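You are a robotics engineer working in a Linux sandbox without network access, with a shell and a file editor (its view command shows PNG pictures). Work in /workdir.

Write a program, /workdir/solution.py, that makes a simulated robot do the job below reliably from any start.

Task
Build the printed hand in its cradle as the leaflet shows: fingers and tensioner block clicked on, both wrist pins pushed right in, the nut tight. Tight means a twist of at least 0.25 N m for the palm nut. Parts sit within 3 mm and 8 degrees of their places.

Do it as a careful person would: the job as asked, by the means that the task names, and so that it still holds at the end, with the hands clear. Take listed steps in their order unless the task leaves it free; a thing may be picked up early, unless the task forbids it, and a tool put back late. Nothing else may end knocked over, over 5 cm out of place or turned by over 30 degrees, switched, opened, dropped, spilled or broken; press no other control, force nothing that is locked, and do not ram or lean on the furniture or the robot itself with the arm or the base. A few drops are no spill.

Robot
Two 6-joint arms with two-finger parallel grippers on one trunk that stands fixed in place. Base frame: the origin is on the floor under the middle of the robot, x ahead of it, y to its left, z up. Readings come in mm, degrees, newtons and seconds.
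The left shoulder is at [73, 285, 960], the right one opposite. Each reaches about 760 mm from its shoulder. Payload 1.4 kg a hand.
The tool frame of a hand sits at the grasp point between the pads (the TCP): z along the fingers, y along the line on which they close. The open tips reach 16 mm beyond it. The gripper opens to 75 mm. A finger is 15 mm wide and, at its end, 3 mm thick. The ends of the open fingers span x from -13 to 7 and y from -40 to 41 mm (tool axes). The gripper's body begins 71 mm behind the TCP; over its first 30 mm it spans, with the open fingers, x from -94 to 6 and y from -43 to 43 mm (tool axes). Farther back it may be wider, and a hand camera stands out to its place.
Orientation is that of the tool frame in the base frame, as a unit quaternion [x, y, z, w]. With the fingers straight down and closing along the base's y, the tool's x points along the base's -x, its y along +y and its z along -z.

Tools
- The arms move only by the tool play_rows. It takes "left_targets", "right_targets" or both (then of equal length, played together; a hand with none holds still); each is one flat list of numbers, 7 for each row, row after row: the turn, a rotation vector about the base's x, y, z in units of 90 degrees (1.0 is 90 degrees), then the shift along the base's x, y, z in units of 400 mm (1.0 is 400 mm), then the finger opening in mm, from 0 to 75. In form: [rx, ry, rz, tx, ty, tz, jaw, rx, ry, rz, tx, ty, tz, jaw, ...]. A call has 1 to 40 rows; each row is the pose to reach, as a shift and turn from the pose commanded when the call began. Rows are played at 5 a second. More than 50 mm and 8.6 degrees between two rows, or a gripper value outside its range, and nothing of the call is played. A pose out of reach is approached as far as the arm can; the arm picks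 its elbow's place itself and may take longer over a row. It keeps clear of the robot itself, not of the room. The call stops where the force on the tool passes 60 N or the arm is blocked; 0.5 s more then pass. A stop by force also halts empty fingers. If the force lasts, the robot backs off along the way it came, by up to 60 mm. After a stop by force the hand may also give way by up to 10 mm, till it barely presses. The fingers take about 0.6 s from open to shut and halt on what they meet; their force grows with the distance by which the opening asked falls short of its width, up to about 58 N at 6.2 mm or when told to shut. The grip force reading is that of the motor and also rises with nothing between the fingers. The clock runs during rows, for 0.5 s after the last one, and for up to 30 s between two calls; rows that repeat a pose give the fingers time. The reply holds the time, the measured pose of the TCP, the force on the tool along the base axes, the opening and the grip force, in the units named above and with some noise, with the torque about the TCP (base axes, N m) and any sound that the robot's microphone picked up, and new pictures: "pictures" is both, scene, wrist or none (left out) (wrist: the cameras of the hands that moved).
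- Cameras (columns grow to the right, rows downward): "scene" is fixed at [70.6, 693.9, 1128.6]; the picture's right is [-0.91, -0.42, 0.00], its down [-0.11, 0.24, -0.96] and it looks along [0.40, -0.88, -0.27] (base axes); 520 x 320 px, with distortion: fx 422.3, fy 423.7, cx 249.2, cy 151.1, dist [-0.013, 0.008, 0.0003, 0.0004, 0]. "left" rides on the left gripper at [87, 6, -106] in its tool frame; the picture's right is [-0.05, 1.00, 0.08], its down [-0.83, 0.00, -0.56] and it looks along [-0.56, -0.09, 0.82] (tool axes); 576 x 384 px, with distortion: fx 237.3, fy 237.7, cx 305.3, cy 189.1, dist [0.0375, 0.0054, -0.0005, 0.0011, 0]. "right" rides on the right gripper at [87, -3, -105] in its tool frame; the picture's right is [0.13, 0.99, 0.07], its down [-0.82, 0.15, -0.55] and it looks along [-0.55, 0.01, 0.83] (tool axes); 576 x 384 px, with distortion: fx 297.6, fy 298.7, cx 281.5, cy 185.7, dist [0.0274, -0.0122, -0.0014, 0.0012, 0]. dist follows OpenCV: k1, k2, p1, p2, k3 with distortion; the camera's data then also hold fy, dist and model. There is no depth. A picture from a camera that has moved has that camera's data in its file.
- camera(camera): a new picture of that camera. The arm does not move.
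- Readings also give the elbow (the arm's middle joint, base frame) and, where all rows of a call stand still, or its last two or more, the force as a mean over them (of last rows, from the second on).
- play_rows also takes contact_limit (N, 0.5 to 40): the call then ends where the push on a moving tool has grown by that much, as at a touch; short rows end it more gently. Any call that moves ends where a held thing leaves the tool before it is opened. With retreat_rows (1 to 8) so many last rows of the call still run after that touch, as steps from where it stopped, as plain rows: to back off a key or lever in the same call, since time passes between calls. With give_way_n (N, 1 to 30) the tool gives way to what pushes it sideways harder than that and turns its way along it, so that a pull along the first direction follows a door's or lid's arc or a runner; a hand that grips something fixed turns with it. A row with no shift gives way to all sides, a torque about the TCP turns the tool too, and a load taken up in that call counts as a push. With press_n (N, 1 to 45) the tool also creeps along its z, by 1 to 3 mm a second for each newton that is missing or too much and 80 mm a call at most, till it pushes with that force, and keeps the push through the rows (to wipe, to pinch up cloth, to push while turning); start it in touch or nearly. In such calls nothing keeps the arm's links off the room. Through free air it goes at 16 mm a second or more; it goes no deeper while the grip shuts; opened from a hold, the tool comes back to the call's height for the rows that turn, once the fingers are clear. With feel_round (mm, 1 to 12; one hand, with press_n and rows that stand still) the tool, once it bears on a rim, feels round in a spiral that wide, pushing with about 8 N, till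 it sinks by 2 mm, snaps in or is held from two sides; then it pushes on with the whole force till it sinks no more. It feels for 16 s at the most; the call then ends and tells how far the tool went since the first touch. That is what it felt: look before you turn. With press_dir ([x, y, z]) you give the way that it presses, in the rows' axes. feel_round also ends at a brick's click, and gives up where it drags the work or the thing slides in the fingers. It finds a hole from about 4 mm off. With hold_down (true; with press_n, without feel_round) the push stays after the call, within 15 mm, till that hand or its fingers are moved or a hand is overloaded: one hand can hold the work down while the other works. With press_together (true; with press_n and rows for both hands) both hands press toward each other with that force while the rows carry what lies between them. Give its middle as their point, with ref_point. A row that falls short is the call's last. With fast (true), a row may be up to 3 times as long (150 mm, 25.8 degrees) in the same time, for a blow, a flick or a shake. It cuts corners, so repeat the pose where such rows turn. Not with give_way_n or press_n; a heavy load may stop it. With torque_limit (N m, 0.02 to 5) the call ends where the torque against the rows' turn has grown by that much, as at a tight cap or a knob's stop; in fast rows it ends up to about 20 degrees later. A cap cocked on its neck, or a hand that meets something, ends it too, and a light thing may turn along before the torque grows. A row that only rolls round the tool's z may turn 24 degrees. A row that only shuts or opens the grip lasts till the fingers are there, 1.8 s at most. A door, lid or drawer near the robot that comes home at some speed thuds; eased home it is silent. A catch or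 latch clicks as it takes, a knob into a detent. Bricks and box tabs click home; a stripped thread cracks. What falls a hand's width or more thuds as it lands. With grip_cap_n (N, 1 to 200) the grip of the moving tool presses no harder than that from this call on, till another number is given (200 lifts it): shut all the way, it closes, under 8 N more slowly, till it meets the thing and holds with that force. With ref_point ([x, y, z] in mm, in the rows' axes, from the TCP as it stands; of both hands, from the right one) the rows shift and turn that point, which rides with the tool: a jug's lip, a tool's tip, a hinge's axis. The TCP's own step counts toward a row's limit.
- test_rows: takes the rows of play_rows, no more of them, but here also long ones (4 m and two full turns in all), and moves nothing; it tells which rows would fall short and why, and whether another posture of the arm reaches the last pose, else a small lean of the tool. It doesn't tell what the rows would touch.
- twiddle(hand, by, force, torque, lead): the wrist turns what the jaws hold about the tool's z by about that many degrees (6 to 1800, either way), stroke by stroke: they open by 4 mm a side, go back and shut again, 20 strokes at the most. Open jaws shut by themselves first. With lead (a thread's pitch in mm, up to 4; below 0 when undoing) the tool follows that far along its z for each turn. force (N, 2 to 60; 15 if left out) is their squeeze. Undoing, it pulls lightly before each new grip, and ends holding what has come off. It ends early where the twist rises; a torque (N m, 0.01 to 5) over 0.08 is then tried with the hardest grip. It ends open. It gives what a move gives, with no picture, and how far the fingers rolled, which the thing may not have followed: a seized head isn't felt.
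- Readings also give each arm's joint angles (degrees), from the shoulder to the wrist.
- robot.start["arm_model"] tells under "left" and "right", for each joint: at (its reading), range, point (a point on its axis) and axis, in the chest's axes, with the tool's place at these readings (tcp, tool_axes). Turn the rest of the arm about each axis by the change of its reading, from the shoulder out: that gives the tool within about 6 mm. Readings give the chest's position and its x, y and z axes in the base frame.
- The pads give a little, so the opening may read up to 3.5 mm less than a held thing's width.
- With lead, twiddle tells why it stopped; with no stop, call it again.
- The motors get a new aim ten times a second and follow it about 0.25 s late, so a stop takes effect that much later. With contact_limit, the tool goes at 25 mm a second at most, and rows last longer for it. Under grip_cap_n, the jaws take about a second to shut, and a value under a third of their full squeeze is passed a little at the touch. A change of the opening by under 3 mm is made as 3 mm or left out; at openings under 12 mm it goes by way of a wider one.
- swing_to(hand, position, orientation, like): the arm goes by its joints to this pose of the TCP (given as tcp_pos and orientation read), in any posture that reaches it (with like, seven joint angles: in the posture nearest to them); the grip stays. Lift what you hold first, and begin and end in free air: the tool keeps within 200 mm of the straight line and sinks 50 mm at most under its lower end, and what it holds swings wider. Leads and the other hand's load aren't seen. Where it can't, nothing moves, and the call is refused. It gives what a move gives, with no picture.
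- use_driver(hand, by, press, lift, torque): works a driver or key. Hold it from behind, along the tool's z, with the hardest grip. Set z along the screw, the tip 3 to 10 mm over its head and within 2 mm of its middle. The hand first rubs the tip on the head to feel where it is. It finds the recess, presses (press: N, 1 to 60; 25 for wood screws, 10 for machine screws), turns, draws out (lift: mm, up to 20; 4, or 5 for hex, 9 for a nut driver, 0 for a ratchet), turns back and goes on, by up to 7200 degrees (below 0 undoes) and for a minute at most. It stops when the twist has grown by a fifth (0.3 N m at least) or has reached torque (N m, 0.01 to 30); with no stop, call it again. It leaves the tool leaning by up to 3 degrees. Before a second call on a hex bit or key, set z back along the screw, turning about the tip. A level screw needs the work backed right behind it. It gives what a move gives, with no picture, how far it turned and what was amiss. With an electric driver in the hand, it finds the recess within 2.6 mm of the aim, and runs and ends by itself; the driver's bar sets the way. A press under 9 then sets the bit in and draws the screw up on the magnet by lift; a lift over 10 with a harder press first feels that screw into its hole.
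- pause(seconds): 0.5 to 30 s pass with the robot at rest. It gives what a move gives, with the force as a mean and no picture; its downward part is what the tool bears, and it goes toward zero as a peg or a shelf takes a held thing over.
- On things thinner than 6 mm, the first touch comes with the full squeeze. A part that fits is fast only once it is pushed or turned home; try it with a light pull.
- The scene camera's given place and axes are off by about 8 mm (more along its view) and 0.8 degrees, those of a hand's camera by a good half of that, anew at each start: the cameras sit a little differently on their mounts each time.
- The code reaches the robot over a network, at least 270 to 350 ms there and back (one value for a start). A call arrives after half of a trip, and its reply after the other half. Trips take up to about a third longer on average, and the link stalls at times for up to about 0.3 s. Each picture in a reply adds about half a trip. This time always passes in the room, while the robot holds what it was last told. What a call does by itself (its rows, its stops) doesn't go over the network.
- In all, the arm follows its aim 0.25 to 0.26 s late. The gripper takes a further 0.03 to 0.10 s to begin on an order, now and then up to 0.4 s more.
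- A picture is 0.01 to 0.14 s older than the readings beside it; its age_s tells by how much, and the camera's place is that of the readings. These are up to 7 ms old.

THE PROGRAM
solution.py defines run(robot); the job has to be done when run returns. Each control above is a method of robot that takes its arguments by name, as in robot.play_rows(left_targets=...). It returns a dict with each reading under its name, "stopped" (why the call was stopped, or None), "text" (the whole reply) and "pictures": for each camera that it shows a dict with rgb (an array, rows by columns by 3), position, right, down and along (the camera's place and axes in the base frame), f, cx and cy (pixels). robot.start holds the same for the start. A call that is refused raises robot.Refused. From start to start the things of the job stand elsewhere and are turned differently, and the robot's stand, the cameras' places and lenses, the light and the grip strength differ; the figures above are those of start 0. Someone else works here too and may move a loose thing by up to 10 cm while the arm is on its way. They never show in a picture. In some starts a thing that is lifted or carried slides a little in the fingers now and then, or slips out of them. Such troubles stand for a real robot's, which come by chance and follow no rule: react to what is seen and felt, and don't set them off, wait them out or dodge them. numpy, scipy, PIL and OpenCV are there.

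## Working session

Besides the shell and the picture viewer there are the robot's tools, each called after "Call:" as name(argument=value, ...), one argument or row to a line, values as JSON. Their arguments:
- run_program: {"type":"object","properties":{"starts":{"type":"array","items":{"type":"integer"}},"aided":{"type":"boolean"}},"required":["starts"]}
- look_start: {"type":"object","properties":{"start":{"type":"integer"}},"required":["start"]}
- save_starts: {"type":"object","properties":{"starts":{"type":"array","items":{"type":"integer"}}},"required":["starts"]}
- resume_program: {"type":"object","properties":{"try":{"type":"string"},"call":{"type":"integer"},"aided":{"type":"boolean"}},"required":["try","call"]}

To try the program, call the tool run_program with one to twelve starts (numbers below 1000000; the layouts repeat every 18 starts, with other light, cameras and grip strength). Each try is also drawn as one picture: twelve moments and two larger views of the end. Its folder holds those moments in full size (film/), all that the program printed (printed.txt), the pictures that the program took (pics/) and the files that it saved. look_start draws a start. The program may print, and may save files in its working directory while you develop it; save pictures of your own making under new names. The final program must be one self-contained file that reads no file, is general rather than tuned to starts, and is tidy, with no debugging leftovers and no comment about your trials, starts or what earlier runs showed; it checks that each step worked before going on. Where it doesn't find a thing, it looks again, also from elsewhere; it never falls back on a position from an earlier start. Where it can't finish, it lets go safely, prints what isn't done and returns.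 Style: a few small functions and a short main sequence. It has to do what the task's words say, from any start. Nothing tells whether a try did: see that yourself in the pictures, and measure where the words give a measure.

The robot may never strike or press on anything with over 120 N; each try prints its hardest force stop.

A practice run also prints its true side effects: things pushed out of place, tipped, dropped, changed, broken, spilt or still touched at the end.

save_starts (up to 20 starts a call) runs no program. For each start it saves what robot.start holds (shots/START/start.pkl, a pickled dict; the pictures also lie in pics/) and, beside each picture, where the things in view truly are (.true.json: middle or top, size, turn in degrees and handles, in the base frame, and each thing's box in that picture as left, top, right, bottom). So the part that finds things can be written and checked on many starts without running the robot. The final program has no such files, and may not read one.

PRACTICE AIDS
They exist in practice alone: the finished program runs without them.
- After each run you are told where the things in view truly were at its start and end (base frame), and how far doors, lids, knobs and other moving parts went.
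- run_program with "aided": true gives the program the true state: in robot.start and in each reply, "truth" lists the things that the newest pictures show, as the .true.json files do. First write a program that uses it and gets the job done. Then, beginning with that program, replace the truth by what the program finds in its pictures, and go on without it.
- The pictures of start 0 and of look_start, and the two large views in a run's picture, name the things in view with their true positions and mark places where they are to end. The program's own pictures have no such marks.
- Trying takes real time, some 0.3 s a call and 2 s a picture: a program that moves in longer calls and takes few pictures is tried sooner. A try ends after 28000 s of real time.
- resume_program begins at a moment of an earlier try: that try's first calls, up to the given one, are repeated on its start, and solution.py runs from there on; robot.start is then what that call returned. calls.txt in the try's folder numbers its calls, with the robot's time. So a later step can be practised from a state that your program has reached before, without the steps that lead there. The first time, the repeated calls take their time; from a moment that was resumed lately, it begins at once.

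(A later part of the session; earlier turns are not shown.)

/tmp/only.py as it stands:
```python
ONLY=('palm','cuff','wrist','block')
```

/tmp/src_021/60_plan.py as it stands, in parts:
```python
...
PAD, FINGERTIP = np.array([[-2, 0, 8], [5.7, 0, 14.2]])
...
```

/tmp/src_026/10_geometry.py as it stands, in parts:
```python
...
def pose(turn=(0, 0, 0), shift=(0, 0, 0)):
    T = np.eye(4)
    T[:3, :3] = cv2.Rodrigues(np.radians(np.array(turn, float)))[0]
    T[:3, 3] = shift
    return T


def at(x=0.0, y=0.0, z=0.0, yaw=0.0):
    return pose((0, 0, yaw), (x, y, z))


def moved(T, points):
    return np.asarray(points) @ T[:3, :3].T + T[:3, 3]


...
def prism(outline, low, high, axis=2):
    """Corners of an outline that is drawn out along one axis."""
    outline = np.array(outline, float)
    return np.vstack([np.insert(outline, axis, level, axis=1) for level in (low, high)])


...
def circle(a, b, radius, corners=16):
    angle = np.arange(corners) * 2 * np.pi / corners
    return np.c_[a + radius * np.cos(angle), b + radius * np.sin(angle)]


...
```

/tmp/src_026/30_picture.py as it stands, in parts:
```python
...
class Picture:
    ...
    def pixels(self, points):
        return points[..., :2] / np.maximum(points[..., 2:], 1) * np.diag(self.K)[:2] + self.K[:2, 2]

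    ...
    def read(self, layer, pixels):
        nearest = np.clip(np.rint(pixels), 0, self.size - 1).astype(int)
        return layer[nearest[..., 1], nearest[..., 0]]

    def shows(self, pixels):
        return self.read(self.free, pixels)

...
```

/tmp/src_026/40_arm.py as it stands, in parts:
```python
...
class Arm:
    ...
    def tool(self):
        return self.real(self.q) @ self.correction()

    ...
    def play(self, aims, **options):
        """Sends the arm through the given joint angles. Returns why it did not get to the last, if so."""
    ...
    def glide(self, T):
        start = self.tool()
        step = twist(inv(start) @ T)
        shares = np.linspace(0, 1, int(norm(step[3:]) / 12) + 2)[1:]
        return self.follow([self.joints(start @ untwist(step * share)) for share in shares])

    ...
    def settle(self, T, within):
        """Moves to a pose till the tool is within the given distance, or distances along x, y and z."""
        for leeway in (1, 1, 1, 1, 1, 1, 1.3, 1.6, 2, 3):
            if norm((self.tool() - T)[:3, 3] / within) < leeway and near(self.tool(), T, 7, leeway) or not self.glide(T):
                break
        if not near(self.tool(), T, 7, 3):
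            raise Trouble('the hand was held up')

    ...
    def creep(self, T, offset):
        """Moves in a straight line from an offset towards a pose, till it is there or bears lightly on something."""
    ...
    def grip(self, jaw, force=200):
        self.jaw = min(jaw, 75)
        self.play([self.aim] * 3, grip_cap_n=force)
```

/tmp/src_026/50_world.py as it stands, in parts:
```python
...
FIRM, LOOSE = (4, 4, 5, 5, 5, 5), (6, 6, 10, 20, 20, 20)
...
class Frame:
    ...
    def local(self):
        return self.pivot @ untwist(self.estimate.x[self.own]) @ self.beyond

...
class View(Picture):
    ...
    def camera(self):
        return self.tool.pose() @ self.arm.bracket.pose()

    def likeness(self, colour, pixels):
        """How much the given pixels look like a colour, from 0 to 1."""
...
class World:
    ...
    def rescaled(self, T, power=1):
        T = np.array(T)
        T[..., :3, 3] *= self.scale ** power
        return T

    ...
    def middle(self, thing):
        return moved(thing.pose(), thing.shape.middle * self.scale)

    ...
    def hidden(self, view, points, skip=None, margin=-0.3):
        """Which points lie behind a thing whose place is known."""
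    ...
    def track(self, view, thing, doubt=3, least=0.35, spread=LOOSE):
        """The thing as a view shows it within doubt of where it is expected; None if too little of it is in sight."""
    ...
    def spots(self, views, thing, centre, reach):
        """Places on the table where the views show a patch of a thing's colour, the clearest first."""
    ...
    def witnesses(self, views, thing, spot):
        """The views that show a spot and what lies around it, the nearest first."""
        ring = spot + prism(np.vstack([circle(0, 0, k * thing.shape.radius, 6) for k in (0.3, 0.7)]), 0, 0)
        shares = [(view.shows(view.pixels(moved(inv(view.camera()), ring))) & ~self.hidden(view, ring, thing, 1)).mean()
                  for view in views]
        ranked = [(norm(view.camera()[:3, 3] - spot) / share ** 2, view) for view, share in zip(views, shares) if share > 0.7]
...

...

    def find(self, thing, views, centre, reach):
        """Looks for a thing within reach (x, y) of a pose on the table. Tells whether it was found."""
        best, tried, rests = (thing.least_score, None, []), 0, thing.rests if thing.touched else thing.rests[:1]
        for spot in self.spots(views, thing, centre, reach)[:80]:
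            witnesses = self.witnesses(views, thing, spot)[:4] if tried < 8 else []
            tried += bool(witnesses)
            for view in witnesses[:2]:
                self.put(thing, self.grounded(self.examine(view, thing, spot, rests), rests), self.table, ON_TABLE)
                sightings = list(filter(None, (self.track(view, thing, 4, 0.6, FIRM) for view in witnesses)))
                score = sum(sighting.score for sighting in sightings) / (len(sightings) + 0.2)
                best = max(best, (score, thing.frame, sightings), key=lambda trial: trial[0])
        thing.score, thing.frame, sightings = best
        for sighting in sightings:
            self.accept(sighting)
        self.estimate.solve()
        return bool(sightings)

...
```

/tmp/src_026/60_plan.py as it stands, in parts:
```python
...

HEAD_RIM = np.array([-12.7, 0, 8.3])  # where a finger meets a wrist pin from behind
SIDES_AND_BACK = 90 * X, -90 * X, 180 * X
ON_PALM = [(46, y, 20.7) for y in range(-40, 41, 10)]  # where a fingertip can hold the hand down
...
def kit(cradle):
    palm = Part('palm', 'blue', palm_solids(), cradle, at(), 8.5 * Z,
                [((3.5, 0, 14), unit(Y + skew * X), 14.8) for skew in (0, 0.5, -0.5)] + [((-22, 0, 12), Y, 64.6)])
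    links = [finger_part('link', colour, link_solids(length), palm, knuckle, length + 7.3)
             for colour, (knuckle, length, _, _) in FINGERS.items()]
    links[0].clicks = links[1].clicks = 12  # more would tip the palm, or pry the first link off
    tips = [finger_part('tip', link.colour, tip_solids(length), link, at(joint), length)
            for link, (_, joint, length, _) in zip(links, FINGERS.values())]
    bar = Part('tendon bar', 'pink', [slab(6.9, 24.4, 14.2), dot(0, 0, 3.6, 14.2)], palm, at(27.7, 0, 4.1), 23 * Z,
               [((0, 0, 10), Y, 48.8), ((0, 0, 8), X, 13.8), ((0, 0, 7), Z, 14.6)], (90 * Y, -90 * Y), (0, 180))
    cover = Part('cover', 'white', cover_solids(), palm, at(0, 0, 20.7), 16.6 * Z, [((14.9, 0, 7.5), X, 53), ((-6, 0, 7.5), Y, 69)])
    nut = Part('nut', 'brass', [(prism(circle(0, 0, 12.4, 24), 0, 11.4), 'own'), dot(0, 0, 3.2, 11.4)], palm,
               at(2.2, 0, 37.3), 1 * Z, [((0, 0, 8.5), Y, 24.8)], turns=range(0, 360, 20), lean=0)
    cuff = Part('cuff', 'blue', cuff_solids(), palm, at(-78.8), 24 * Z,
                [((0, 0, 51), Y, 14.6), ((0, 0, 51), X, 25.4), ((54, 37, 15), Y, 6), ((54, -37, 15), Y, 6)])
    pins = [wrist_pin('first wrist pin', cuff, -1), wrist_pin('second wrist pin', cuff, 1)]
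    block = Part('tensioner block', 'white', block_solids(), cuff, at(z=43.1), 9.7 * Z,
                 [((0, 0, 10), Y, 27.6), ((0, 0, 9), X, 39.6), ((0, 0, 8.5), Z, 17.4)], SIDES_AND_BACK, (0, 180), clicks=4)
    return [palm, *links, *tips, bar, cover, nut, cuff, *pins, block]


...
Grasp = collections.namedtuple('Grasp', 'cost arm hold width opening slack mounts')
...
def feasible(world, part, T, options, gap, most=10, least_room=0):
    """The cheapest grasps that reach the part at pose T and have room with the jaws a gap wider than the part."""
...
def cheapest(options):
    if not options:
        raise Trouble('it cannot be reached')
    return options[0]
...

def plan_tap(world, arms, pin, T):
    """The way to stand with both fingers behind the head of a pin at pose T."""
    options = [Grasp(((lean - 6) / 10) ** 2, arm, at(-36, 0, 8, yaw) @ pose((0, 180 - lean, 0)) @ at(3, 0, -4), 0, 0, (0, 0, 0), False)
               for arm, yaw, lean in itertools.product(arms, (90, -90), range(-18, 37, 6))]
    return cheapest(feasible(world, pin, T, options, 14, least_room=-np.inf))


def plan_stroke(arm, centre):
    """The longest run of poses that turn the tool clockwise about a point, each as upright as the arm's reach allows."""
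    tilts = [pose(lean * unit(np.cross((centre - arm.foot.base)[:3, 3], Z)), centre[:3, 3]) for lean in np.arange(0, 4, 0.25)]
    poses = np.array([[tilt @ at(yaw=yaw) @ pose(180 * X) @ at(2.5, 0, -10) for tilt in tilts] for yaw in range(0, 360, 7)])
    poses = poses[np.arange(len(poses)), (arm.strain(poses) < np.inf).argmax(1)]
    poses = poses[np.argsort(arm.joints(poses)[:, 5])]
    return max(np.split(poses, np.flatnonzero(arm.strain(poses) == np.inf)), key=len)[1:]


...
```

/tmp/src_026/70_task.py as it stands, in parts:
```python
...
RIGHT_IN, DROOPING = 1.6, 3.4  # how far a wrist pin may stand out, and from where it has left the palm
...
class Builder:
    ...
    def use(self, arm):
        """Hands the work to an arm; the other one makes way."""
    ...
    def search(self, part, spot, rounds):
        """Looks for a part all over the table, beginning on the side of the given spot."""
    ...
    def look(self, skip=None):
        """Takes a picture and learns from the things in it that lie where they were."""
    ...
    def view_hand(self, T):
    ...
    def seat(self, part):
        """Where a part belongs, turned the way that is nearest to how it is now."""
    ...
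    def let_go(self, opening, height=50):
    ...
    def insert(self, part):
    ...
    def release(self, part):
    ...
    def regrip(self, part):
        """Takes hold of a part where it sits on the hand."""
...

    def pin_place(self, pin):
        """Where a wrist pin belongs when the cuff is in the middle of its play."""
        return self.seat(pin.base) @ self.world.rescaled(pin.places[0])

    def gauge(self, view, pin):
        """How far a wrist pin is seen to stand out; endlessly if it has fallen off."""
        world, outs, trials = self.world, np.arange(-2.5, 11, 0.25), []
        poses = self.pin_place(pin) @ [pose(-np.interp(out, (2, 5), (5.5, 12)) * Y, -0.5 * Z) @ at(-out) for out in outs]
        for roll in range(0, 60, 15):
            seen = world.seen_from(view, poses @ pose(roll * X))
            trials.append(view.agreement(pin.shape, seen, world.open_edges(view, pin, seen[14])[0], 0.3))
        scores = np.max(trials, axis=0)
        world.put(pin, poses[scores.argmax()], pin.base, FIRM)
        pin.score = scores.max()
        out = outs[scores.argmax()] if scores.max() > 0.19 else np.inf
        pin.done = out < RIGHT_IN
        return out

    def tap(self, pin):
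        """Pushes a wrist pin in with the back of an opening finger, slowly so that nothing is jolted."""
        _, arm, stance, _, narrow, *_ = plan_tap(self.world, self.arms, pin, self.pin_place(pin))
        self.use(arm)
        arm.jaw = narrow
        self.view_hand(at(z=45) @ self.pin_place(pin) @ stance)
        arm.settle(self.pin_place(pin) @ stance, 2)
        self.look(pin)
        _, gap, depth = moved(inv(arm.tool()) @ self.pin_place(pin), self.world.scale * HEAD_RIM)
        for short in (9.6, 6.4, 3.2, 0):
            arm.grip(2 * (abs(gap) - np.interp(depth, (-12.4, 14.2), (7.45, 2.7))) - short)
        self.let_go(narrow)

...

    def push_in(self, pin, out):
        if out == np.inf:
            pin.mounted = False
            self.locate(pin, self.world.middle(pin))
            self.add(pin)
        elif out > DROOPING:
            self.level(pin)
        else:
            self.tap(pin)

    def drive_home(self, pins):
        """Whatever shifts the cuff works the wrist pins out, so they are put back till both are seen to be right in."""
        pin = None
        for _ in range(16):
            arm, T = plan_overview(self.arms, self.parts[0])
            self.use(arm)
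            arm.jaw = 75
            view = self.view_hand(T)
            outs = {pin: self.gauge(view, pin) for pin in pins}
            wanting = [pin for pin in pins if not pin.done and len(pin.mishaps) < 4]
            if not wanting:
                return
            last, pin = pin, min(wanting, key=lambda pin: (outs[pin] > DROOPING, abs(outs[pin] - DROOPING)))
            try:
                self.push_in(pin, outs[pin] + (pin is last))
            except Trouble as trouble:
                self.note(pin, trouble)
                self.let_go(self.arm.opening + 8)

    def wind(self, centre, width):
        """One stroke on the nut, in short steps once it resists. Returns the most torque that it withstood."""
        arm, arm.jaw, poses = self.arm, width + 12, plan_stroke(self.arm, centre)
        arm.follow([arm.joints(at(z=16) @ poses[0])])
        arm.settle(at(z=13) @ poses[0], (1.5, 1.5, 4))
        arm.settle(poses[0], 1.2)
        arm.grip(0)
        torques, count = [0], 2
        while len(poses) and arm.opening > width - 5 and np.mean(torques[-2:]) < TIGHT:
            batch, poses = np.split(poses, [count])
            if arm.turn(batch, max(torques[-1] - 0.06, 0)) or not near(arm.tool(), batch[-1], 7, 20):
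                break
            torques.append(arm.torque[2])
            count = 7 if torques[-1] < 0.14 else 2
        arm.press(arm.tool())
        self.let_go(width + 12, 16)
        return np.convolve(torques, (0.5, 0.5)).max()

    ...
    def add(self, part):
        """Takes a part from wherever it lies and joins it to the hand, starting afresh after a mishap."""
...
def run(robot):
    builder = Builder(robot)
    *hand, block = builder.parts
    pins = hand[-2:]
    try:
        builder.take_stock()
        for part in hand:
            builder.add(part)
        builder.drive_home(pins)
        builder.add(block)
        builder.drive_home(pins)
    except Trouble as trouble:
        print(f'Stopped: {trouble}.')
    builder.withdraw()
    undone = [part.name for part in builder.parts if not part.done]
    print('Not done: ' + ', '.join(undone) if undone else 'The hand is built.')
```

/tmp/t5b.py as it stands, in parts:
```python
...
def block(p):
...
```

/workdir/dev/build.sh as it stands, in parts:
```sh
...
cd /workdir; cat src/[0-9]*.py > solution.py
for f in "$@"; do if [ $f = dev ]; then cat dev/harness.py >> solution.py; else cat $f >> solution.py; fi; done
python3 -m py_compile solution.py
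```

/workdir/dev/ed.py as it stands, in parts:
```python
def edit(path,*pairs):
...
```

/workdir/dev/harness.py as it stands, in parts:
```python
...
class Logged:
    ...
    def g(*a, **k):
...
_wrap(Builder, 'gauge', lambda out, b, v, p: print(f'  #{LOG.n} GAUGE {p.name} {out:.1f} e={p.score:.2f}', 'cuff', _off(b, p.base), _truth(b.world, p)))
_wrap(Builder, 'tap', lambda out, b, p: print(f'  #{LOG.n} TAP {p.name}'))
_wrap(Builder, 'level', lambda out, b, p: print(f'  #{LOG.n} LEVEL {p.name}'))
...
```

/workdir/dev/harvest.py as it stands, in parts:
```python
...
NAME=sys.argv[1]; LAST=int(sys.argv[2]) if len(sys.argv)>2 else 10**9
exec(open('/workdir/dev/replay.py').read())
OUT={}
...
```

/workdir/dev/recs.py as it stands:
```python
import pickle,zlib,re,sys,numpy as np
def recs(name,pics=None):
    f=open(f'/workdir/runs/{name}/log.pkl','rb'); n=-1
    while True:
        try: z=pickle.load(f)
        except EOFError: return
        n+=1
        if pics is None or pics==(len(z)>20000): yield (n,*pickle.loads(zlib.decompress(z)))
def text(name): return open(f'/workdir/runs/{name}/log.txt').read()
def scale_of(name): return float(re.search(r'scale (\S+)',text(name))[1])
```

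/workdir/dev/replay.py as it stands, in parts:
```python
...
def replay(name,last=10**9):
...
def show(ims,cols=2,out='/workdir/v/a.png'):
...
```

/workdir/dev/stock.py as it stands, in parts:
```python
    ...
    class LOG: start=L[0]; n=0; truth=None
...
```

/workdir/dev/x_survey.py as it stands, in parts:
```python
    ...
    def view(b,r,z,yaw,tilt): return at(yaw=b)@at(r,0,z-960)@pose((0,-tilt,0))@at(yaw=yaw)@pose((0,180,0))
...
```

```bash
cd /workdir && cat > dev/levels.py <<'E'
import sys,os; sys.path.insert(0,'/workdir/dev')
from recs import *
from scipy.spatial.transform import Rotation as Ro
for name in sorted(x for x in os.listdir('/workdir/runs') if x.startswith(sys.argv[1])):
    tx=text(name); g=np.array(re.search(r'level \S+ \[(\S+) (\S+) (\S+) (\S+)',tx).groups(),float); c=g[:3]; R=Ro.from_euler('z',-g[3],degrees=True)
    G={}
    for m in re.finditer(r'#(\d+) GAUGE (f|s)\w+ wrist pin (\S+) e=\S+ cuff \[(.*?)\]',tx): G.setdefault(int(m[1]),{})[m[2]]=float(m[3]); G[int(m[1])]['c']=np.array(m[4].split(),float)
    L=[(int(m[1]),m[2]) for m in re.finditer(r'#(\d+) LEVEL (f|s)',tx)]
    if not L: continue
    C={}
    for n,nm,kw,r in recs(name):
        if nm!='camera':
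            if nm=='start': continue
            h=kw.get('hand') or ('left' if 'left_targets' in kw else 'right'); Q=Ro.from_quat(r[h+'_orientation'])
            C[n]=(R.apply(r[h+'_tcp_pos']+Q.apply((-2,0,8))-c),R.apply(r[h+'_ft_force']),r[h+'_opening'],'grip_cap_n' in kw)
    for n,w in L:
        a=max(k for k in G if k<n); b=min((k for k in G if k>n),default=None)
        if not b: continue
        grips=[k for k in C if a<k<=n and C[k][3]]; k0,k1=grips[1],grips[2]; o='s' if w=='f' else 'f'; sg=np.array([1,1 if w=='f' else -1,1])
        path=' '.join('%.1f,%.1f,%.1f'%tuple((C[k][0]-C[k0-1][0])*sg) for k in range(k0,k1+1) if k in C and k in (k0,k0+1,k1-1,k1))
        print(name[-2:],n,w,'%.1f>%.1f other %.1f>%.1f cx %.1f>%.1f |'%(G[a][w],G[b][w],G[a][o],G[b][o],G[a]['c'][3],G[b]['c'][3]),path,'| F %.0f %.0f %.0f'%tuple((C[k1-1][1]-C[k1][1])*sg))
E
python3 dev/levels.py 026
```

```text
56 219 f 6.5>1.5 other 1.0>4.8 cx 0.6>-0.2 | 0.0,-0.0,-0.0 -1.6,-1.6,2.9 -2.0,7.7,2.5 -0.8,7.6,3.7 | F -1 1 0
56 240 s 4.8>0.2 other 1.5>5.8 cx -0.2>-0.4 | 2.0,-0.4,-0.2 1.1,-3.2,3.5 0.3,6.1,2.0 -1.2,6.4,1.4 | F 2 -1 -1
56 261 f 5.8>1.8 other 0.2>2.2 cx -0.4>-0.3 | 0.3,-0.1,-0.2 -1.8,-2.0,3.2 -1.7,6.1,1.7 -1.9,6.2,1.8 | F 0 0 -1
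56 314 s 4.2>2.0 other 1.5>5.0 cx -0.2>-0.1 | 0.6,-0.2,0.8 2.8,-3.4,4.2 1.1,3.7,2.8 1.2,3.6,2.8 | F -1 -2 1
56 349 f 5.0>0.5 other -0.2>1.2 cx -0.1>0.0 | 0.5,-0.5,-0.0 -1.7,-0.9,2.6 -1.9,4.9,2.3 -2.0,5.2,2.3 | F -0 -0 0
58 260 s 4.8>1.2 other 0.2>5.5 cx -0.3>-0.1 | 2.1,0.2,-0.0 0.6,-1.5,2.8 0.3,4.0,2.9 -1.0,5.1,3.3 | F 1 -0 -2
58 279 f 5.5>1.0 other 1.2>3.5 cx -0.1>0.2 | -0.7,0.5,-1.1 -0.5,0.9,3.7 -2.9,7.2,3.2 -3.0,7.4,3.0 | F -5 2 1
58 298 s 3.5>4.5 other 1.0>6.5 cx 0.2>-0.2 | 0.8,-0.1,-0.3 1.4,0.0,3.3 -0.6,2.5,1.4 -3.1,4.6,1.4 | F 0 -1 0
58 321 s 4.5>1.5 other 6.5>inf cx -0.2>-0.2 | -0.5,-0.3,-0.5 0.1,-1.2,3.9 -0.9,4.9,1.9 -0.8,4.8,1.9 | F -1 -1 0
58 399 s 4.8>2.0 other 0.5>2.5 cx 0.0>-0.2 | 0.0,0.3,-0.6 1.4,-0.5,4.8 0.3,4.2,2.3 0.7,4.9,2.4 | F -1 -1 0
61 253 s 6.0>1.0 other 0.0>2.2 cx 0.3>0.2 | -1.2,0.2,-0.9 -1.5,1.4,2.0 -1.5,4.5,2.8 -1.9,4.9,2.9 | F -1 0 1
61 367 f 3.8>5.2 other -0.2>2.8 cx 1.4>0.9 | -0.4,0.1,-0.5 -1.9,-0.8,1.8 -1.8,3.7,2.2 -1.9,4.4,3.1 | F 0 1 -1
61 399 f 6.2>1.8 other 1.0>3.0 cx 0.9>0.4 | 0.8,0.3,0.1 2.3,2.6,3.7 1.5,6.8,3.5 2.1,8.1,3.5 | F -0 -2 0
61 438 f 3.5>inf other 1.2>inf cx 0.4>0.7 | 0.4,-0.5,0.9 1.2,-0.2,3.8 1.9,1.8,4.6 2.2,2.1,4.9 | F 0 -1 -1
61 587 s 3.0>2.2 other 0.8>3.5 cx 0.5>0.6 | 1.1,-0.1,1.0 0.9,-1.7,2.4 -0.1,2.4,2.3 0.4,3.3,2.0 | F -1 -1 0
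61 620 f 5.0>1.2 other -0.2>2.0 cx 0.6>0.5 | -0.0,-0.0,-0.2 0.0,0.1,3.2 -0.5,4.6,2.3 -0.4,5.0,2.2 | F 1 1 1
64 273 s 4.2>1.2 other 0.8>1.5 cx -0.9>-0.6 | -0.8,-0.3,-0.2 3.3,4.2,3.3 2.6,5.8,2.9 3.9,5.3,3.1 | F -3 1 -1
64 354 s 4.5>0.5 other 0.8>3.0 cx -0.1>-0.4 | 0.8,-0.3,0.1 2.8,-0.7,5.2 1.3,5.9,5.3 0.8,5.0,5.1 | F 2 -0 1
66 371 s 3.5>2.2 other 4.5>6.8 cx -0.1>-0.7 | -0.3,0.7,-0.8 3.1,-1.0,0.2 2.0,2.8,0.5 -1.5,5.0,0.8 | F 3 -1 -1
66 427 f 6.5>2.5 other -0.2>5.0 cx -0.2>0.8 | 0.0,0.6,-0.6 -1.7,1.3,2.8 -2.8,4.4,2.6 -2.8,4.5,4.5 | F 3 2 -0
66 446 f 2.5>3.8 other 5.0>5.2 cx 0.8>0.6 | -0.1,0.1,-0.7 -1.3,-0.7,0.9 -1.5,1.2,2.3 -0.6,1.1,2.8 | F 0 1 -1
66 465 f 3.8>2.0 other 5.2>5.2 cx 0.6>0.7 | 0.4,0.4,0.4 -2.1,-1.1,1.9 -1.7,3.5,2.4 -2.7,3.0,1.9 | F 2 -1 1
66 509 s 5.8>5.8 other 0.0>4.5 cx 0.2>0.1 | 0.9,-0.5,-0.3 3.5,-0.2,-1.4 2.0,2.4,-0.8 -2.3,5.0,-0.8 | F -4 4 -1
66 528 f 4.5>4.0 other 5.8>7.2 cx 0.1>0.7 | 0.0,-0.1,-0.1 -0.2,-0.8,4.2 0.8,1.3,3.9 0.7,1.6,3.9 | F -0 -0 0
66 548 f 4.0>2.2 other 7.2>6.8 cx 0.7>0.5 | -0.4,0.2,-0.2 -4.3,-0.9,1.3 -4.8,3.2,1.4 -4.5,3.0,1.4 | F -1 1 0
66 589 s 7.0>2.5 other -0.8>1.0 cx 0.4>0.3 | 0.5,-0.2,0.1 0.5,-2.0,2.1 1.4,5.5,2.3 -1.1,7.4,2.8 | F 1 -1 0
66 609 s 2.5>0.8 other 1.0>5.0 cx 0.3>-0.3 | -0.1,0.9,0.3 0.6,3.0,-0.3 0.2,1.6,1.8 0.3,1.7,1.9 | F -2 2 0
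66 632 f 5.0>5.5 other 0.8>5.8 cx -0.3>0.7 | -0.8,-0.2,-0.6 -3.0,-0.1,0.9 -3.8,1.6,1.9 -4.8,5.9,1.8 | F -1 -1 -1
66 652 f 5.5>2.0 other 5.8>6.0 cx 0.7>0.5 | 0.0,0.3,-0.2 -1.4,-0.6,6.7 -0.7,4.0,4.4 0.1,5.4,4.6 | F 0 -1 1
66 746 s 5.0>1.2 other 0.8>5.0 cx 1.4>-0.2 | 0.8,0.5,-0.4 -1.0,3.9,0.9 -2.7,3.3,2.3 -8.0,5.2,3.2 | F -2 1 -2
66 769 f 5.0>3.8 other 1.2>5.2 cx -0.2>0.8 | 0.2,0.1,0.5 -0.5,-1.4,6.2 0.9,2.8,5.1 2.3,2.7,5.7 | F -2 -0 1
66 791 f 3.8>-0.5 other 5.2>5.2 cx 0.8>0.7 | -1.2,-0.2,0.1 -3.8,0.3,3.1 -4.2,2.7,2.6 -4.0,2.5,2.5 | F 1 1 1
66 816 s 5.2>1.5 other -0.5>3.0 cx 0.7>-0.8 | 1.4,-0.5,-0.3 2.3,-2.6,1.2 1.5,3.9,0.9 -1.8,5.7,1.3 | F 1 -0 -1
66 852 s 4.2>0.5 other 0.5>3.5 cx 0.0>-0.1 | 0.9,-0.2,0.8 5.3,-2.4,8.0 3.1,2.6,-0.4 -0.1,4.1,-0.0 | F 2 -1 0
66 872 f 3.5>2.0 other 0.5>2.8 cx -0.1>0.7 | 0.7,-0.1,-0.4 -1.0,-2.8,2.4 -1.4,1.6,1.3 -0.6,1.8,1.3 | F -1 1 -1
67 264 f 5.8>0.0 other -0.5>1.8 cx 0.4>-0.1 | -0.5,0.1,-0.5 0.9,-3.7,7.0 -0.5,6.5,5.4 -1.9,7.1,4.7 | F 1 -0 -0
```

```bash
cd /workdir && sed -e 's/LEVEL/TAP/' -e 's/k0,k1=grips\[1\],grips\[2\]/k0,k1=grips[0],grips[-1]/' -e "s/if k in C and k in (k0,k0+1,k1-1,k1)/if k in C and k in (k0,k1-1,k1)/" -e "s/cx %.1f>%.1f/cy %.1f>%.1f/; s/G\[a\]\['c'\]\[3\],G\[b\]\['c'\]\[3\]/sg[1]*G[a]['c'][4],sg[1]*G[b]['c'][4]/" dev/levels.py > dev/taps.py; python3 dev/taps.py 026 | awk '{print $1,$2,$3,$4,$6,$8,$10,$11,$12,$16}' | column -t | head -50
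```

```text
bash: column: command not found
Traceback (most recent call last):
  File "/workdir/dev/taps.py", line 20, in <module>
    path=' '.join('%.1f,%.1f,%.1f'%tuple((C[k][0]-C[k0-1][0])*sg) for k in range(k0,k1+1) if k in C and k in (k0,k1-1,k1))
  File "/workdir/dev/taps.py", line 20, in <genexpr>
    path=' '.join('%.1f,%.1f,%.1f'%tuple((C[k][0]-C[k0-1][0])*sg) for k in range(k0,k1+1) if k in C and k in (k0,k1-1,k1))
                                                  ~^^^^^^
KeyError: 203
```

```bash
cd /workdir && sed -i 's/C\[k0-1\]/C[k0-2]/' dev/taps.py; python3 dev/taps.py 026 | awk '{print $1,$2,$3,$4,$6,$8,$10,$11,$12,$16}' | head -52
```

```text
54 209 s 2.5>0.5 1.8>2.2 -0.4>-0.6 -0.3,0.1,-0.1 -0.4,-0.6,-0.1 0.5,-0.5,0.4 1
54 223 f 2.2>0.2 0.5>1.2 0.6>0.6 -0.2,0.2,-0.1 -0.2,-0.1,-0.1 -0.2,-0.1,-0.1 -0
54 273 s 2.8>0.2 1.5>2.2 -1.0>-1.1 -0.1,-0.5,-0.1 -0.1,-0.5,0.1 -0.1,-0.5,0.1 0
54 286 f 2.2>0.5 0.2>1.0 1.1>0.8 0.6,-0.2,1.1 0.7,-0.7,1.1 0.1,-0.3,1.1 1
55 512 f 2.8>0.0 -0.5>2.2 -0.5>0.4 0.9,-0.3,0.6 1.0,-0.0,0.6 1.0,-0.0,0.6 0
55 526 s 2.2>-0.2 0.0>1.5 -0.4>0.7 -0.3,-0.0,-0.4 0.1,-0.1,-0.4 0.1,-0.2,-0.4 -0
55 605 f 2.2>0.0 0.2>1.5 -0.6>0.3 -0.0,-0.2,0.2 0.1,-0.1,0.2 -0.0,-0.3,0.2 0
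56 275 s 2.2>-0.2 1.8>3.2 -0.1>0.3 0.2,-0.1,0.0 0.2,-0.2,0.0 0.2,-0.2,0.0 -1
56 290 f 3.2>1.5 -0.2>4.2 -0.3>0.0 1.1,-0.3,0.9 1.2,0.0,0.9 1.3,0.2,0.9 -0
56 329 s 2.0>-0.2 5.0>5.0 0.0>0.1 0.9,-0.0,1.1 -0.5,-0.2,0.7 0.1,-0.0,0.8 1
56 412 s 2.2>0.5 2.0>2.8 1.0>0.1 -1.4,-0.0,-0.7 -1.5,-0.0,-0.7 -1.5,-0.2,-0.7 -1
56 426 f 2.8>0.2 0.5>1.8 -0.1>-0.5 -0.3,0.7,-1.0 -0.2,-0.4,-1.0 -0.2,-0.4,-1.0 1
56 444 s 1.8>-0.5 0.2>1.2 0.5>0.3 -0.1,0.0,0.0 -0.1,-0.2,0.0 -0.1,-0.2,0.0 2
58 236 f 3.0>0.2 -0.2>4.8 -0.1>0.1 0.1,0.3,0.0 0.0,-0.1,-0.0 0.1,0.2,0.0 -0
58 413 f 2.5>-1.0 2.0>3.0 0.6>0.9 -0.4,0.5,-0.9 -0.4,0.5,-0.9 -0.3,0.5,-0.9 -0
58 427 s 3.0>0.2 -1.0>-0.8 -0.9>-0.7 -0.4,-0.1,-0.5 -0.4,-0.1,-0.5 -0.4,-0.2,-0.5 -0
61 228 f 2.2>0.0 5.0>6.0 0.5>0.6 0.2,0.3,0.3 0.9,0.1,0.9 0.7,0.5,1.0 -0
61 268 f 2.2>-0.2 1.0>2.0 0.0>0.2 -1.3,0.4,0.4 -0.6,0.4,0.5 -0.3,0.3,0.5 -0
61 281 s 2.0>0.8 -0.2>0.2 -0.2>-0.0 0.8,-0.1,1.1 0.8,-0.1,1.1 0.8,-0.2,1.1 1
61 347 s 2.5>-0.2 1.5>3.8 -0.1>-0.1 0.4,-0.1,0.0 -0.1,-0.1,-0.9 -0.1,-0.1,-0.9 -1
61 381 s 2.8>1.0 5.2>6.2 0.4>-0.2 0.7,-0.6,-0.2 1.1,-1.1,0.2 2.6,-1.0,-0.8 0
61 413 s 3.0>1.2 1.8>3.5 -0.1>-0.3 -0.2,0.1,-0.6 0.6,-0.0,-0.6 0.1,-0.0,-0.6 -1
61 600 s 2.2>-0.2 3.5>5.0 -0.2>-0.2 -0.5,0.5,0.1 -0.8,-0.1,0.1 -0.5,0.4,0.4 1
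61 634 s 2.0>0.2 1.2>2.2 0.7>0.7 -0.5,-0.6,-0.8 -0.5,-0.7,-0.8 -0.5,-0.5,-0.8 0
61 647 f 2.2>0.2 0.2>1.5 -0.7>-0.5 0.0,-0.2,0.1 0.2,-0.2,0.3 0.3,0.0,0.5 1
64 253 f 3.2>0.8 2.0>4.2 0.3>0.1 0.1,-0.0,0.1 -0.1,-0.0,0.0 -0.0,-0.0,0.1 0
64 329 f 3.0>0.8 2.8>4.5 0.6>0.3 0.5,-0.5,0.8 0.8,-0.6,0.9 0.8,-0.5,0.9 -1
64 367 f 3.0>1.8 0.5>0.5 0.4>-0.1 1.4,-0.4,2.1 1.9,-1.2,2.4 1.9,-1.2,2.4 -0
64 380 f 1.8>1.8 0.5>0.8 -0.1>-0.4 1.7,-0.9,3.2 1.8,-1.1,3.6 1.8,-1.3,3.6 -0
64 393 f 1.8>-0.2 0.8>1.2 -0.4>0.6 0.7,0.1,0.5 0.6,-0.2,0.5 1.3,-0.2,1.2 1
66 390 s 2.2>2.2 6.8>7.0 0.8>0.1 1.1,-0.6,1.8 2.1,-1.8,4.3 2.0,-1.9,4.2 2
66 408 s 2.2>-0.2 7.0>6.5 0.1>0.1 0.1,0.1,0.1 0.0,-0.2,0.0 -0.1,-0.3,0.0 -1
66 478 f 2.0>0.0 5.2>5.8 0.0>-0.1 0.9,0.4,1.1 1.5,0.5,2.6 1.5,0.5,2.6 -1
66 564 f 2.2>-0.8 6.8>7.0 -0.3>-0.4 0.5,0.2,1.0 0.5,0.2,1.0 0.5,0.2,1.0 0
66 665 f 2.0>0.8 6.0>5.0 -0.4>0.2 0.6,-0.6,1.4 0.6,-0.9,1.4 0.6,-1.0,1.4 -1
66 831 f 3.0>0.5 1.5>4.2 0.1>0.0 -0.1,0.0,-0.1 -1.8,-0.5,-2.7 -3.0,-0.6,-2.2 1
66 887 s 2.8>0.0 2.0>3.5 0.3>0.0 -0.1,-0.2,0.1 -0.0,-0.2,-1.6 -1.2,-0.0,-1.9 -1
67 278 s 1.8>1.8 0.0>0.0 0.6>0.5 1.6,0.0,0.9 1.7,-1.2,1.6 2.5,-1.0,2.7 0
67 291 s 1.8>0.0 0.0>0.0 0.5>0.5 1.0,-0.3,1.7 2.0,0.1,3.0 2.0,0.0,3.0 -1
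69 259 f 3.2>-0.5 -1.0>1.8 -1.2>-0.4 -0.3,0.2,-1.3 -0.3,0.1,-1.3 -0.3,-0.0,-1.3 1
69 273 s 1.8>-0.5 -0.5>-0.2 0.4>0.1 0.1,0.5,-1.4 0.1,0.3,-1.4 0.2,0.4,-1.4 -1
71 273 f 3.0>0.0 1.2>1.2 0.7>0.1 0.3,0.2,-1.5 0.3,-0.1,-1.5 0.3,-0.1,-1.5 0
71 334 f 2.2>1.0 2.2>2.0 0.9>0.1 0.0,0.2,-0.0 -0.1,0.1,-0.0 -0.1,0.1,-0.0 -1
71 348 s 2.0>0.5 1.0>0.8 -0.1>-0.7 -0.7,-0.5,-0.4 -0.7,-0.8,-0.4 -0.7,-0.8,-0.4 1
```

```bash
cd /workdir; cat > /tmp/e1.py <<'E'
import sys; sys.path.insert(0,'/workdir/dev')
from ed import edit
edit('src/60_plan.py', (("HEAD_RIM = ", "SIDES_AND_BACK"), ""), ("at(-78.8)", "at(-78.2)"),
(("def plan_tap(", "def plan_stroke"), '''def plan_tap(world, arms, part, T, spot):
    """How to stand before a spot on a part at pose T so that an opening fingertip meets it along the spot's x."""
    options = [Grasp(((lean - 6) / 10) ** 2, arm, spot @ at(-20, yaw=yaw) @ pose((0, 180 - lean, 0)) @ at(*-FINGERTIP * Z),
                     0, 0, (0, 0, 0), False) for arm, yaw, lean in itertools.product(arms, (90, -90), range(-18, 37, 6))]
    return cheapest(feasible(world, part, T, options, 26, least_room=-np.inf))


'''))
edit('src/70_task.py',
(("    def pin_place(self, pin):", "    def gauge("), '''    def true_place(self, part):
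        """Where a part of the cuff belongs when the cuff is in the middle of its play."""
        return self.seat(part.base) @ self.world.rescaled(part.places[0])

'''),
("poses = self.pin_place(pin) @", "poses = self.true_place(pin) @"),
(("    def tap(self, pin):", "    def push_in("), '''    def tap(self, part, face, climb):
        """Pushes a face of a part to its place with an opening finger, which moves more finely than the arm.

        The finger climbs as it goes, so that it doesn't wedge the part.
        """
        face = self.world.rescaled(face)
        _, arm, stance, *_ = plan_tap(self.world, self.arms, part, self.true_place(part), face @ pose(-climb * Y))
        self.use(arm)
        arm.jaw = 14
        self.view_hand(at(z=45) @ self.true_place(part) @ stance)
        arm.settle(self.true_place(part) @ stance, 2)
        for short in (12.8, 9.6, 6.4, 3.2, 0):
            self.look(part)
            T = inv(self.true_place(part) @ face) @ arm.tool() @ at(*FINGERTIP * Z)
            arm.grip(2 * abs(T[0, 3] / T[0, 1]) - 7 - short)
        self.let_go(14)

    def level(self, pin):
        """Raises the head of a wrist pin that hangs in the cuff alone, and slides it in."""
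        self.regrip(pin)
        place = self.true_place(pin) @ pose(-3 * Y) @ at(-1)
        T, offset = place @ inv(pin.frame.local()), place[:3, 0] * (inv(place) @ self.arm.tool() @ pin.frame.local())[0, 3]
        self.arm.glide(at(*offset) @ T)
        self.arm.creep(T, offset)
        self.release(pin)

'''),
("            self.tap(pin)\n", "            self.tap(pin, at(-11.7, 0, -1.5), 22)\n"),
("        pin = None\n        for _ in range(16):", "        tapped = None\n        for _ in range(32):"),
('''            last, pin = pin, min(wanting, key=lambda pin: (outs[pin] > DROOPING, abs(outs[pin] - DROOPING)))
            try:
                self.push_in(pin, outs[pin] + (pin is last))
''', '''            pin = min(wanting, key=lambda pin: (outs[pin] > DROOPING, abs(outs[pin] - DROOPING)))
            try:
                self.push_in(pin, outs[pin] + (pin is tapped))
                tapped = outs[pin] < DROOPING and pin
'''),
('''    def wind(self''', '''    def centre_cuff(self, block):
        """A cuff that is off along the hand skews the wrist pins. Tells whether it had to be pushed back."""
        off = (inv(self.seat(block.base)) @ block.base.pose())[0, 3]
        if abs(off) > 0.7:
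            self.tap(block, at(yaw=180 * (off > 0)) @ at(-19.7, 0, 13), 14)
        return abs(off) > 0.7

    def wind(self'''),
('''        builder.add(block)
        builder.drive_home(pins)
''', '''        builder.add(block)
        builder.drive_home(pins)
        for _ in range(3):
            if builder.centre_cuff(block):
                builder.drive_home(pins)
'''))
edit('dev/harness.py', ("lambda out, b, p: print(f'  #{LOG.n} TAP", "lambda out, b, p, *a: print(f'  #{LOG.n} TAP"))
E
python3 /tmp/e1.py && grep -n "pin_place\|HEAD_RIM" src/*; dev/build.sh dev /tmp/only.py; cat dev/stock.py | head -30; head -3 runs/026_start55/log.txt | cut -c1-250
```

```text
# offline: rebuild a Builder from data/stock{S}.p (no pictures)
import sys,pickle,json
exec(compile(open('solution.py').read(),'solution.py','exec'))
def load(s):
    global LOG
    L=pickle.load(open(f'runs/007_start{s}/log.pkl','rb'))
    class LOG: start=L[0]; n=0; truth=None
    b=Builder(LOG); w=b.world; D=pickle.load(open(f'data/stock{s}.p','rb'))
    w.estimate.x[:]=D['x'][:len(w.estimate.x)]
    w.things.append(Thing('leaflet','white',[(prism([(0,0),(155,277),(155,0)],-218,218,1)/w.scale,'own')],6))
    for t,T in zip(w.things,D['poses']):
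        if T is not None: w.put(t,T,w.table,ON_TABLE)
    return b,w
def why(b,p,only=True):
  w=b.world
  for T in (b.cradle.pose()@w.rescaled(p.places[0]),p.pose()):
    for g in grasps(w,b.arms,p,T):
      if g.mounts or not only:
        P=tool_pose(g,T)
        if g.arm.strain(P)<1e9: print(g.arm.side,round(g.cost,1),g.arm.joints(P).round(),g.arm.strain(P).round(1),round(clearance(w,g.arm,P,g.width+4,p,T),1),round(clearance(w,g.arm,P,g.width+12,p,T),1),twist(g.hold)[3:],g.hold[:3,0].round(2))
    print()
def built(b,n):
    w=b.world
    for p in b.parts[:n]: w.put(p,b.cradle.pose()@w.rescaled(p.places[0]),b.cradle.frame,IN_PLACE)
def blockers(b,p,n=6,gap=8,slacks=None):
    w=b.world; T=p.pose(); out=[]
    slacks=slacks or [(r,0,y) for r in (-24,-12,0,12,24) for y in (-20,0,20)]
    for g in grasps(w,b.arms,p,T,slacks):
        P=tool_pose(g,T); st=g.arm.strain(P)
        if st<1e9: out.append((clearance(w,g.arm,P,g.width+gap,p,T),st,g,P))
STOCK scale 0.875 level 743.0 [378 -288 760 7 0] [626 -313 743 10 0] 0.55 0.25 0.36 0.40 0.44 0.35 0.38 0.43 0.40 0.48 0.40 0.45 0.70 0.51 0.65 0.45 0.30 0.46
#41 t=56 PLAN palm at [544 38 743 114 0] left cost 3 w 13 lean 24  relay [400 57 743 90 0]
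  #46 confirm True e=0.67 c=0.94 lat 0.1 ray -1.6 rot 0.2 | true [0.2 0.7 -0.6] 24 0
```

```bash
cd /workdir && cat > /tmp/e1.py <<'E'
import sys; sys.path.insert(0,'/workdir/dev')
from ed import edit
edit('src/70_task.py',
('''        for short in (12.8, 9.6, 6.4, 3.2, 0):
            self.look(part)
''', '''        self.look(part)
        for short in (10.8, 7.2, 3.6, 0):
'''),
("(outs[pin] > DROOPING, abs(outs[pin] - DROOPING))", "(outs[pin] > DROOPING, outs[pin] == np.inf, -outs[pin])"))
E
python3 /tmp/e1.py; dev/build.sh dev /tmp/only.py; cat > /tmp/t.py <<'E'
exec(open('/workdir/dev/replay.py').read())
V=[]
_f0=World.find
def f(w,t,views,*a):
    if 'second' in t.name and len(views)==18:
        V[:]=views
        S=w.spots(views,t,*a); k=0
        for i,s in enumerate(S[:80]):
            W=w.witnesses(views,t,s)
            if W or norm(s[:2]-(574,-555))<25: k+=bool(W); print(i,k,s.round(),len(W),[int(norm(v.camera()[:3,3]-s)) for v in W[:3]])
            if k>16: break
    return _f0(w,t,views,*a)
World.find=f
b=replay('026_start55',42); w=b.world
ims=[]
for P in ((574,-555,750),(667,284,750)):
  for v in V:
    p=moved(inv(v.camera()),np.array([P],float)); u,r=v.pixels(p)[0]
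    if p[0,2]>0 and 0<u<576 and 0<r<384: print(P,int(norm(p)),int(u),int(r),v.shows(v.pixels(p))); ims.append(cv2.resize(cv2.getRectSubPix(v.rgb.astype(np.uint8),(100,100),(float(u),float(r))),None,fx=3,fy=3))
show(ims,5)
E
python3 /tmp/t.py
```

```text
0 1 [ 566. -555.  753.] 3 [415, 512, 543]
3 2 [ 173. -504.  753.] 1 [343]
4 3 [ 166. -448.  753.] 2 [352, 378]
7 4 [670. 286. 753.] 1 [369]
8 5 [ 206. -772.  753.] 1 [296]
9 6 [ 202. -736.  753.] 1 [288]
10 7 [256. -58. 753.] 3 [349, 431, 414]
11 8 [637. 285. 753.] 2 [351, 425]
15 9 [ 157. -382.  753.] 4 [394, 407, 424]
16 10 [ 194. -677.  753.] 2 [285, 360]
17 11 [ 180. -567.  753.] 2 [312, 317]
18 12 [ 188. -626.  753.] 2 [293, 337]
21 13 [628. 327. 753.] 2 [343, 415]
23 14 [ 255. -143.  753.] 3 [411, 338, 497]
31 15 [ 339. -384.  753.] 1 [328]
32 16 [646. 353. 753.] 2 [414, 428]
33 17 [653. 324. 753.] 2 [356, 434]
STOCK scale 0.875 level 743.0 [378 -288 760 7 0] [626 -313 743 10 0] 0.55 0.25 0.36 0.40 0.44 0.35 0.38 0.43 0.40 0.48 0.40 0.45 0.70 0.51 0.65 0.45 0.30 0.46
#41 t=42 PLAN palm at [544 38 743 114 0] left cost 3 w 13 lean 24  relay [400 57 743 90 0]
(574, -555, 750) 811 206 302 [False]
(574, -555, 750) 909 15 354 [ True]
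(574, -555, 750) 551 245 253 [ True]
(574, -555, 750) 409 156 178 [False]
(574, -555, 750) 422 150 106 [ True]
(574, -555, 750) 520 431 184 [ True]
(667, 284, 750) 737 227 371 [False]
(667, 284, 750) 586 328 343 [False]
(667, 284, 750) 457 438 269 [False]
(667, 284, 750) 370 536 78 [ True]
(667, 284, 750) 533 408 285 [False]
(667, 284, 750) 450 223 193 [ True]
(667, 284, 750) 1161 456 318 [ True]
(667, 284, 750) 1036 352 325 [False]
(667, 284, 750) 890 261 314 [False]
(667, 284, 750) 730 151 276 [False]
(667, 284, 750) 658 253 224 [ True]
(667, 284, 750) 742 384 282 [False]
```

View /workdir/v/a.png

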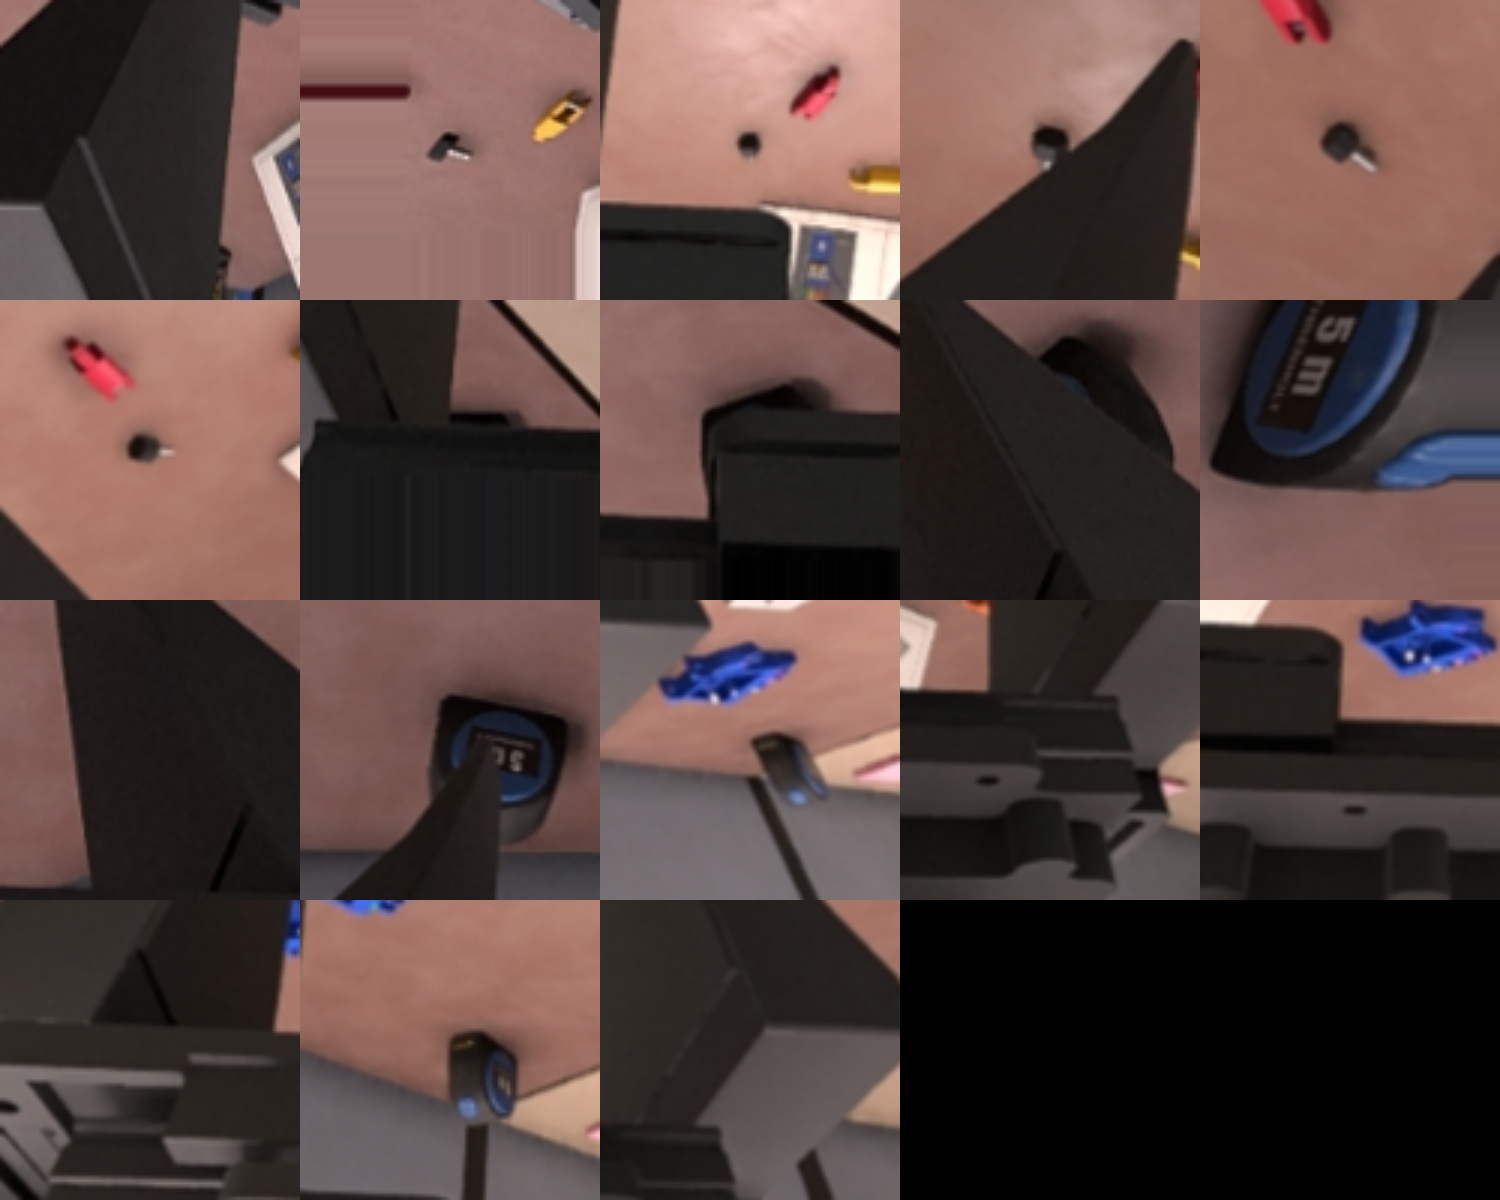

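```bash
cd /workdir && cat > /tmp/e1.py <<'E'
import sys; sys.path.insert(0,'/workdir/dev')
from ed import edit
edit('src/50_world.py',
('''    def find(self, thing, views, centre, reach):''', '''    def apart(self, view, thing):
        """How clear of other black the table is round a black thing, which a corner of anything dark resembles."""
        ring = prism(circle(*self.middle(thing)[:2], 1.8 * thing.shape.radius), self.level, self.level)
        pixels = view.pixels(moved(inv(view.camera()), ring))
        dark = view.likeness('black', pixels) * view.shows(pixels) * ~self.hidden(view, ring)
        return 1 - dark.mean() * (thing.colour == 'black')

    def find(self, thing, views, centre, reach):'''),
("score = sum(sighting.score for sighting in sightings) / (len(sightings) + 0.2)", "score = sum(sighting.score * self.apart(sighting.view, thing) for sighting in sightings) / (len(sightings) + 0.2)"))
E
python3 /tmp/e1.py; dev/build.sh dev /tmp/only.py; cat > /tmp/t.py <<'E'
exec(open('/workdir/dev/replay.py').read())
_a=World.apart; seen={}
def a(w,v,t):
    o=_a(w,v,t)
    if t.colour=='black': s=w.track(v,t,4,.6,FIRM); s.score>.22 and seen.setdefault(tuple((w.middle(t)[:2]/20).round().astype(int)*20),[]).append('%.2f*%.2f'%(s.score,o))
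    return o
World.apart=a
b=replay(sys.argv[1],40)
for k,v in seen.items(): print(*k,*sorted(set(v))[-5:])
E
(python3 /tmp/t.py 026_start55 > /tmp/o1 2>&1 &  python3 /tmp/t.py 026_start67 > /tmp/o2 2>&1; wait); cut -c1-200 /tmp/o1 /tmp/o2; cat dev/t_all.py; ls data/stock*
```

```text
exec(open('dev/stock.py').read())
import io; OUT=sys.stdout; sys.stdout=io.StringIO()
for s in map(int,sys.argv[1:]):
    b,w=load(s); out=[]
    for p in b.parts:
        seq=''
        try:
            for k in range(4):
                if not p.frame: seq='?'; g=mountings(w,b.arms,p)[0]; break
                g,relay=plan(w,b.arms,p,b.cradle); seq+='%s%.0f'%(g.arm.side[0],g.cost)
                if relay is None: break
                w.put(p,relay,w.table,ON_TABLE)
        except Trouble as t: seq+='FAIL'
        w.put(p,p.base.pose()@w.rescaled(p.places[0]),p.base,IN_PLACE)
        if p.clicks:
            arm,T,o,a=plan_bridge(w,b.arms,p,p.pose(),b.parts[0])
            seq+='/%s%.0f,%.0f'%(arm.side[0].upper(),arm.strain(T),np.degrees(np.arccos(-T[2,2])))
        if p.name=='cuff':
            arm,T=plan_overview(b.arms,b.parts[0]); seq+='/O%s%.0f,%.0f,%.0f'%(arm.side[0].upper(),arm.strain(T),np.degrees(np.arccos(-T[2,2])),T[0,0])
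        if p.name=='nut': seq+='/%d'%(7*len(plan_stroke(g.arm,p.pose()@at(z=7))))
        out.append(seq)
    print(s,*out,flush=True,file=OUT)
data/stock18.p
data/stock19.p
data/stock20.p
data/stock21.p
data/stock22.p
data/stock23.p
data/stock24.p
data/stock25.p
data/stock26.p
data/stock29.p
data/stock30.p
data/stock32.p
```

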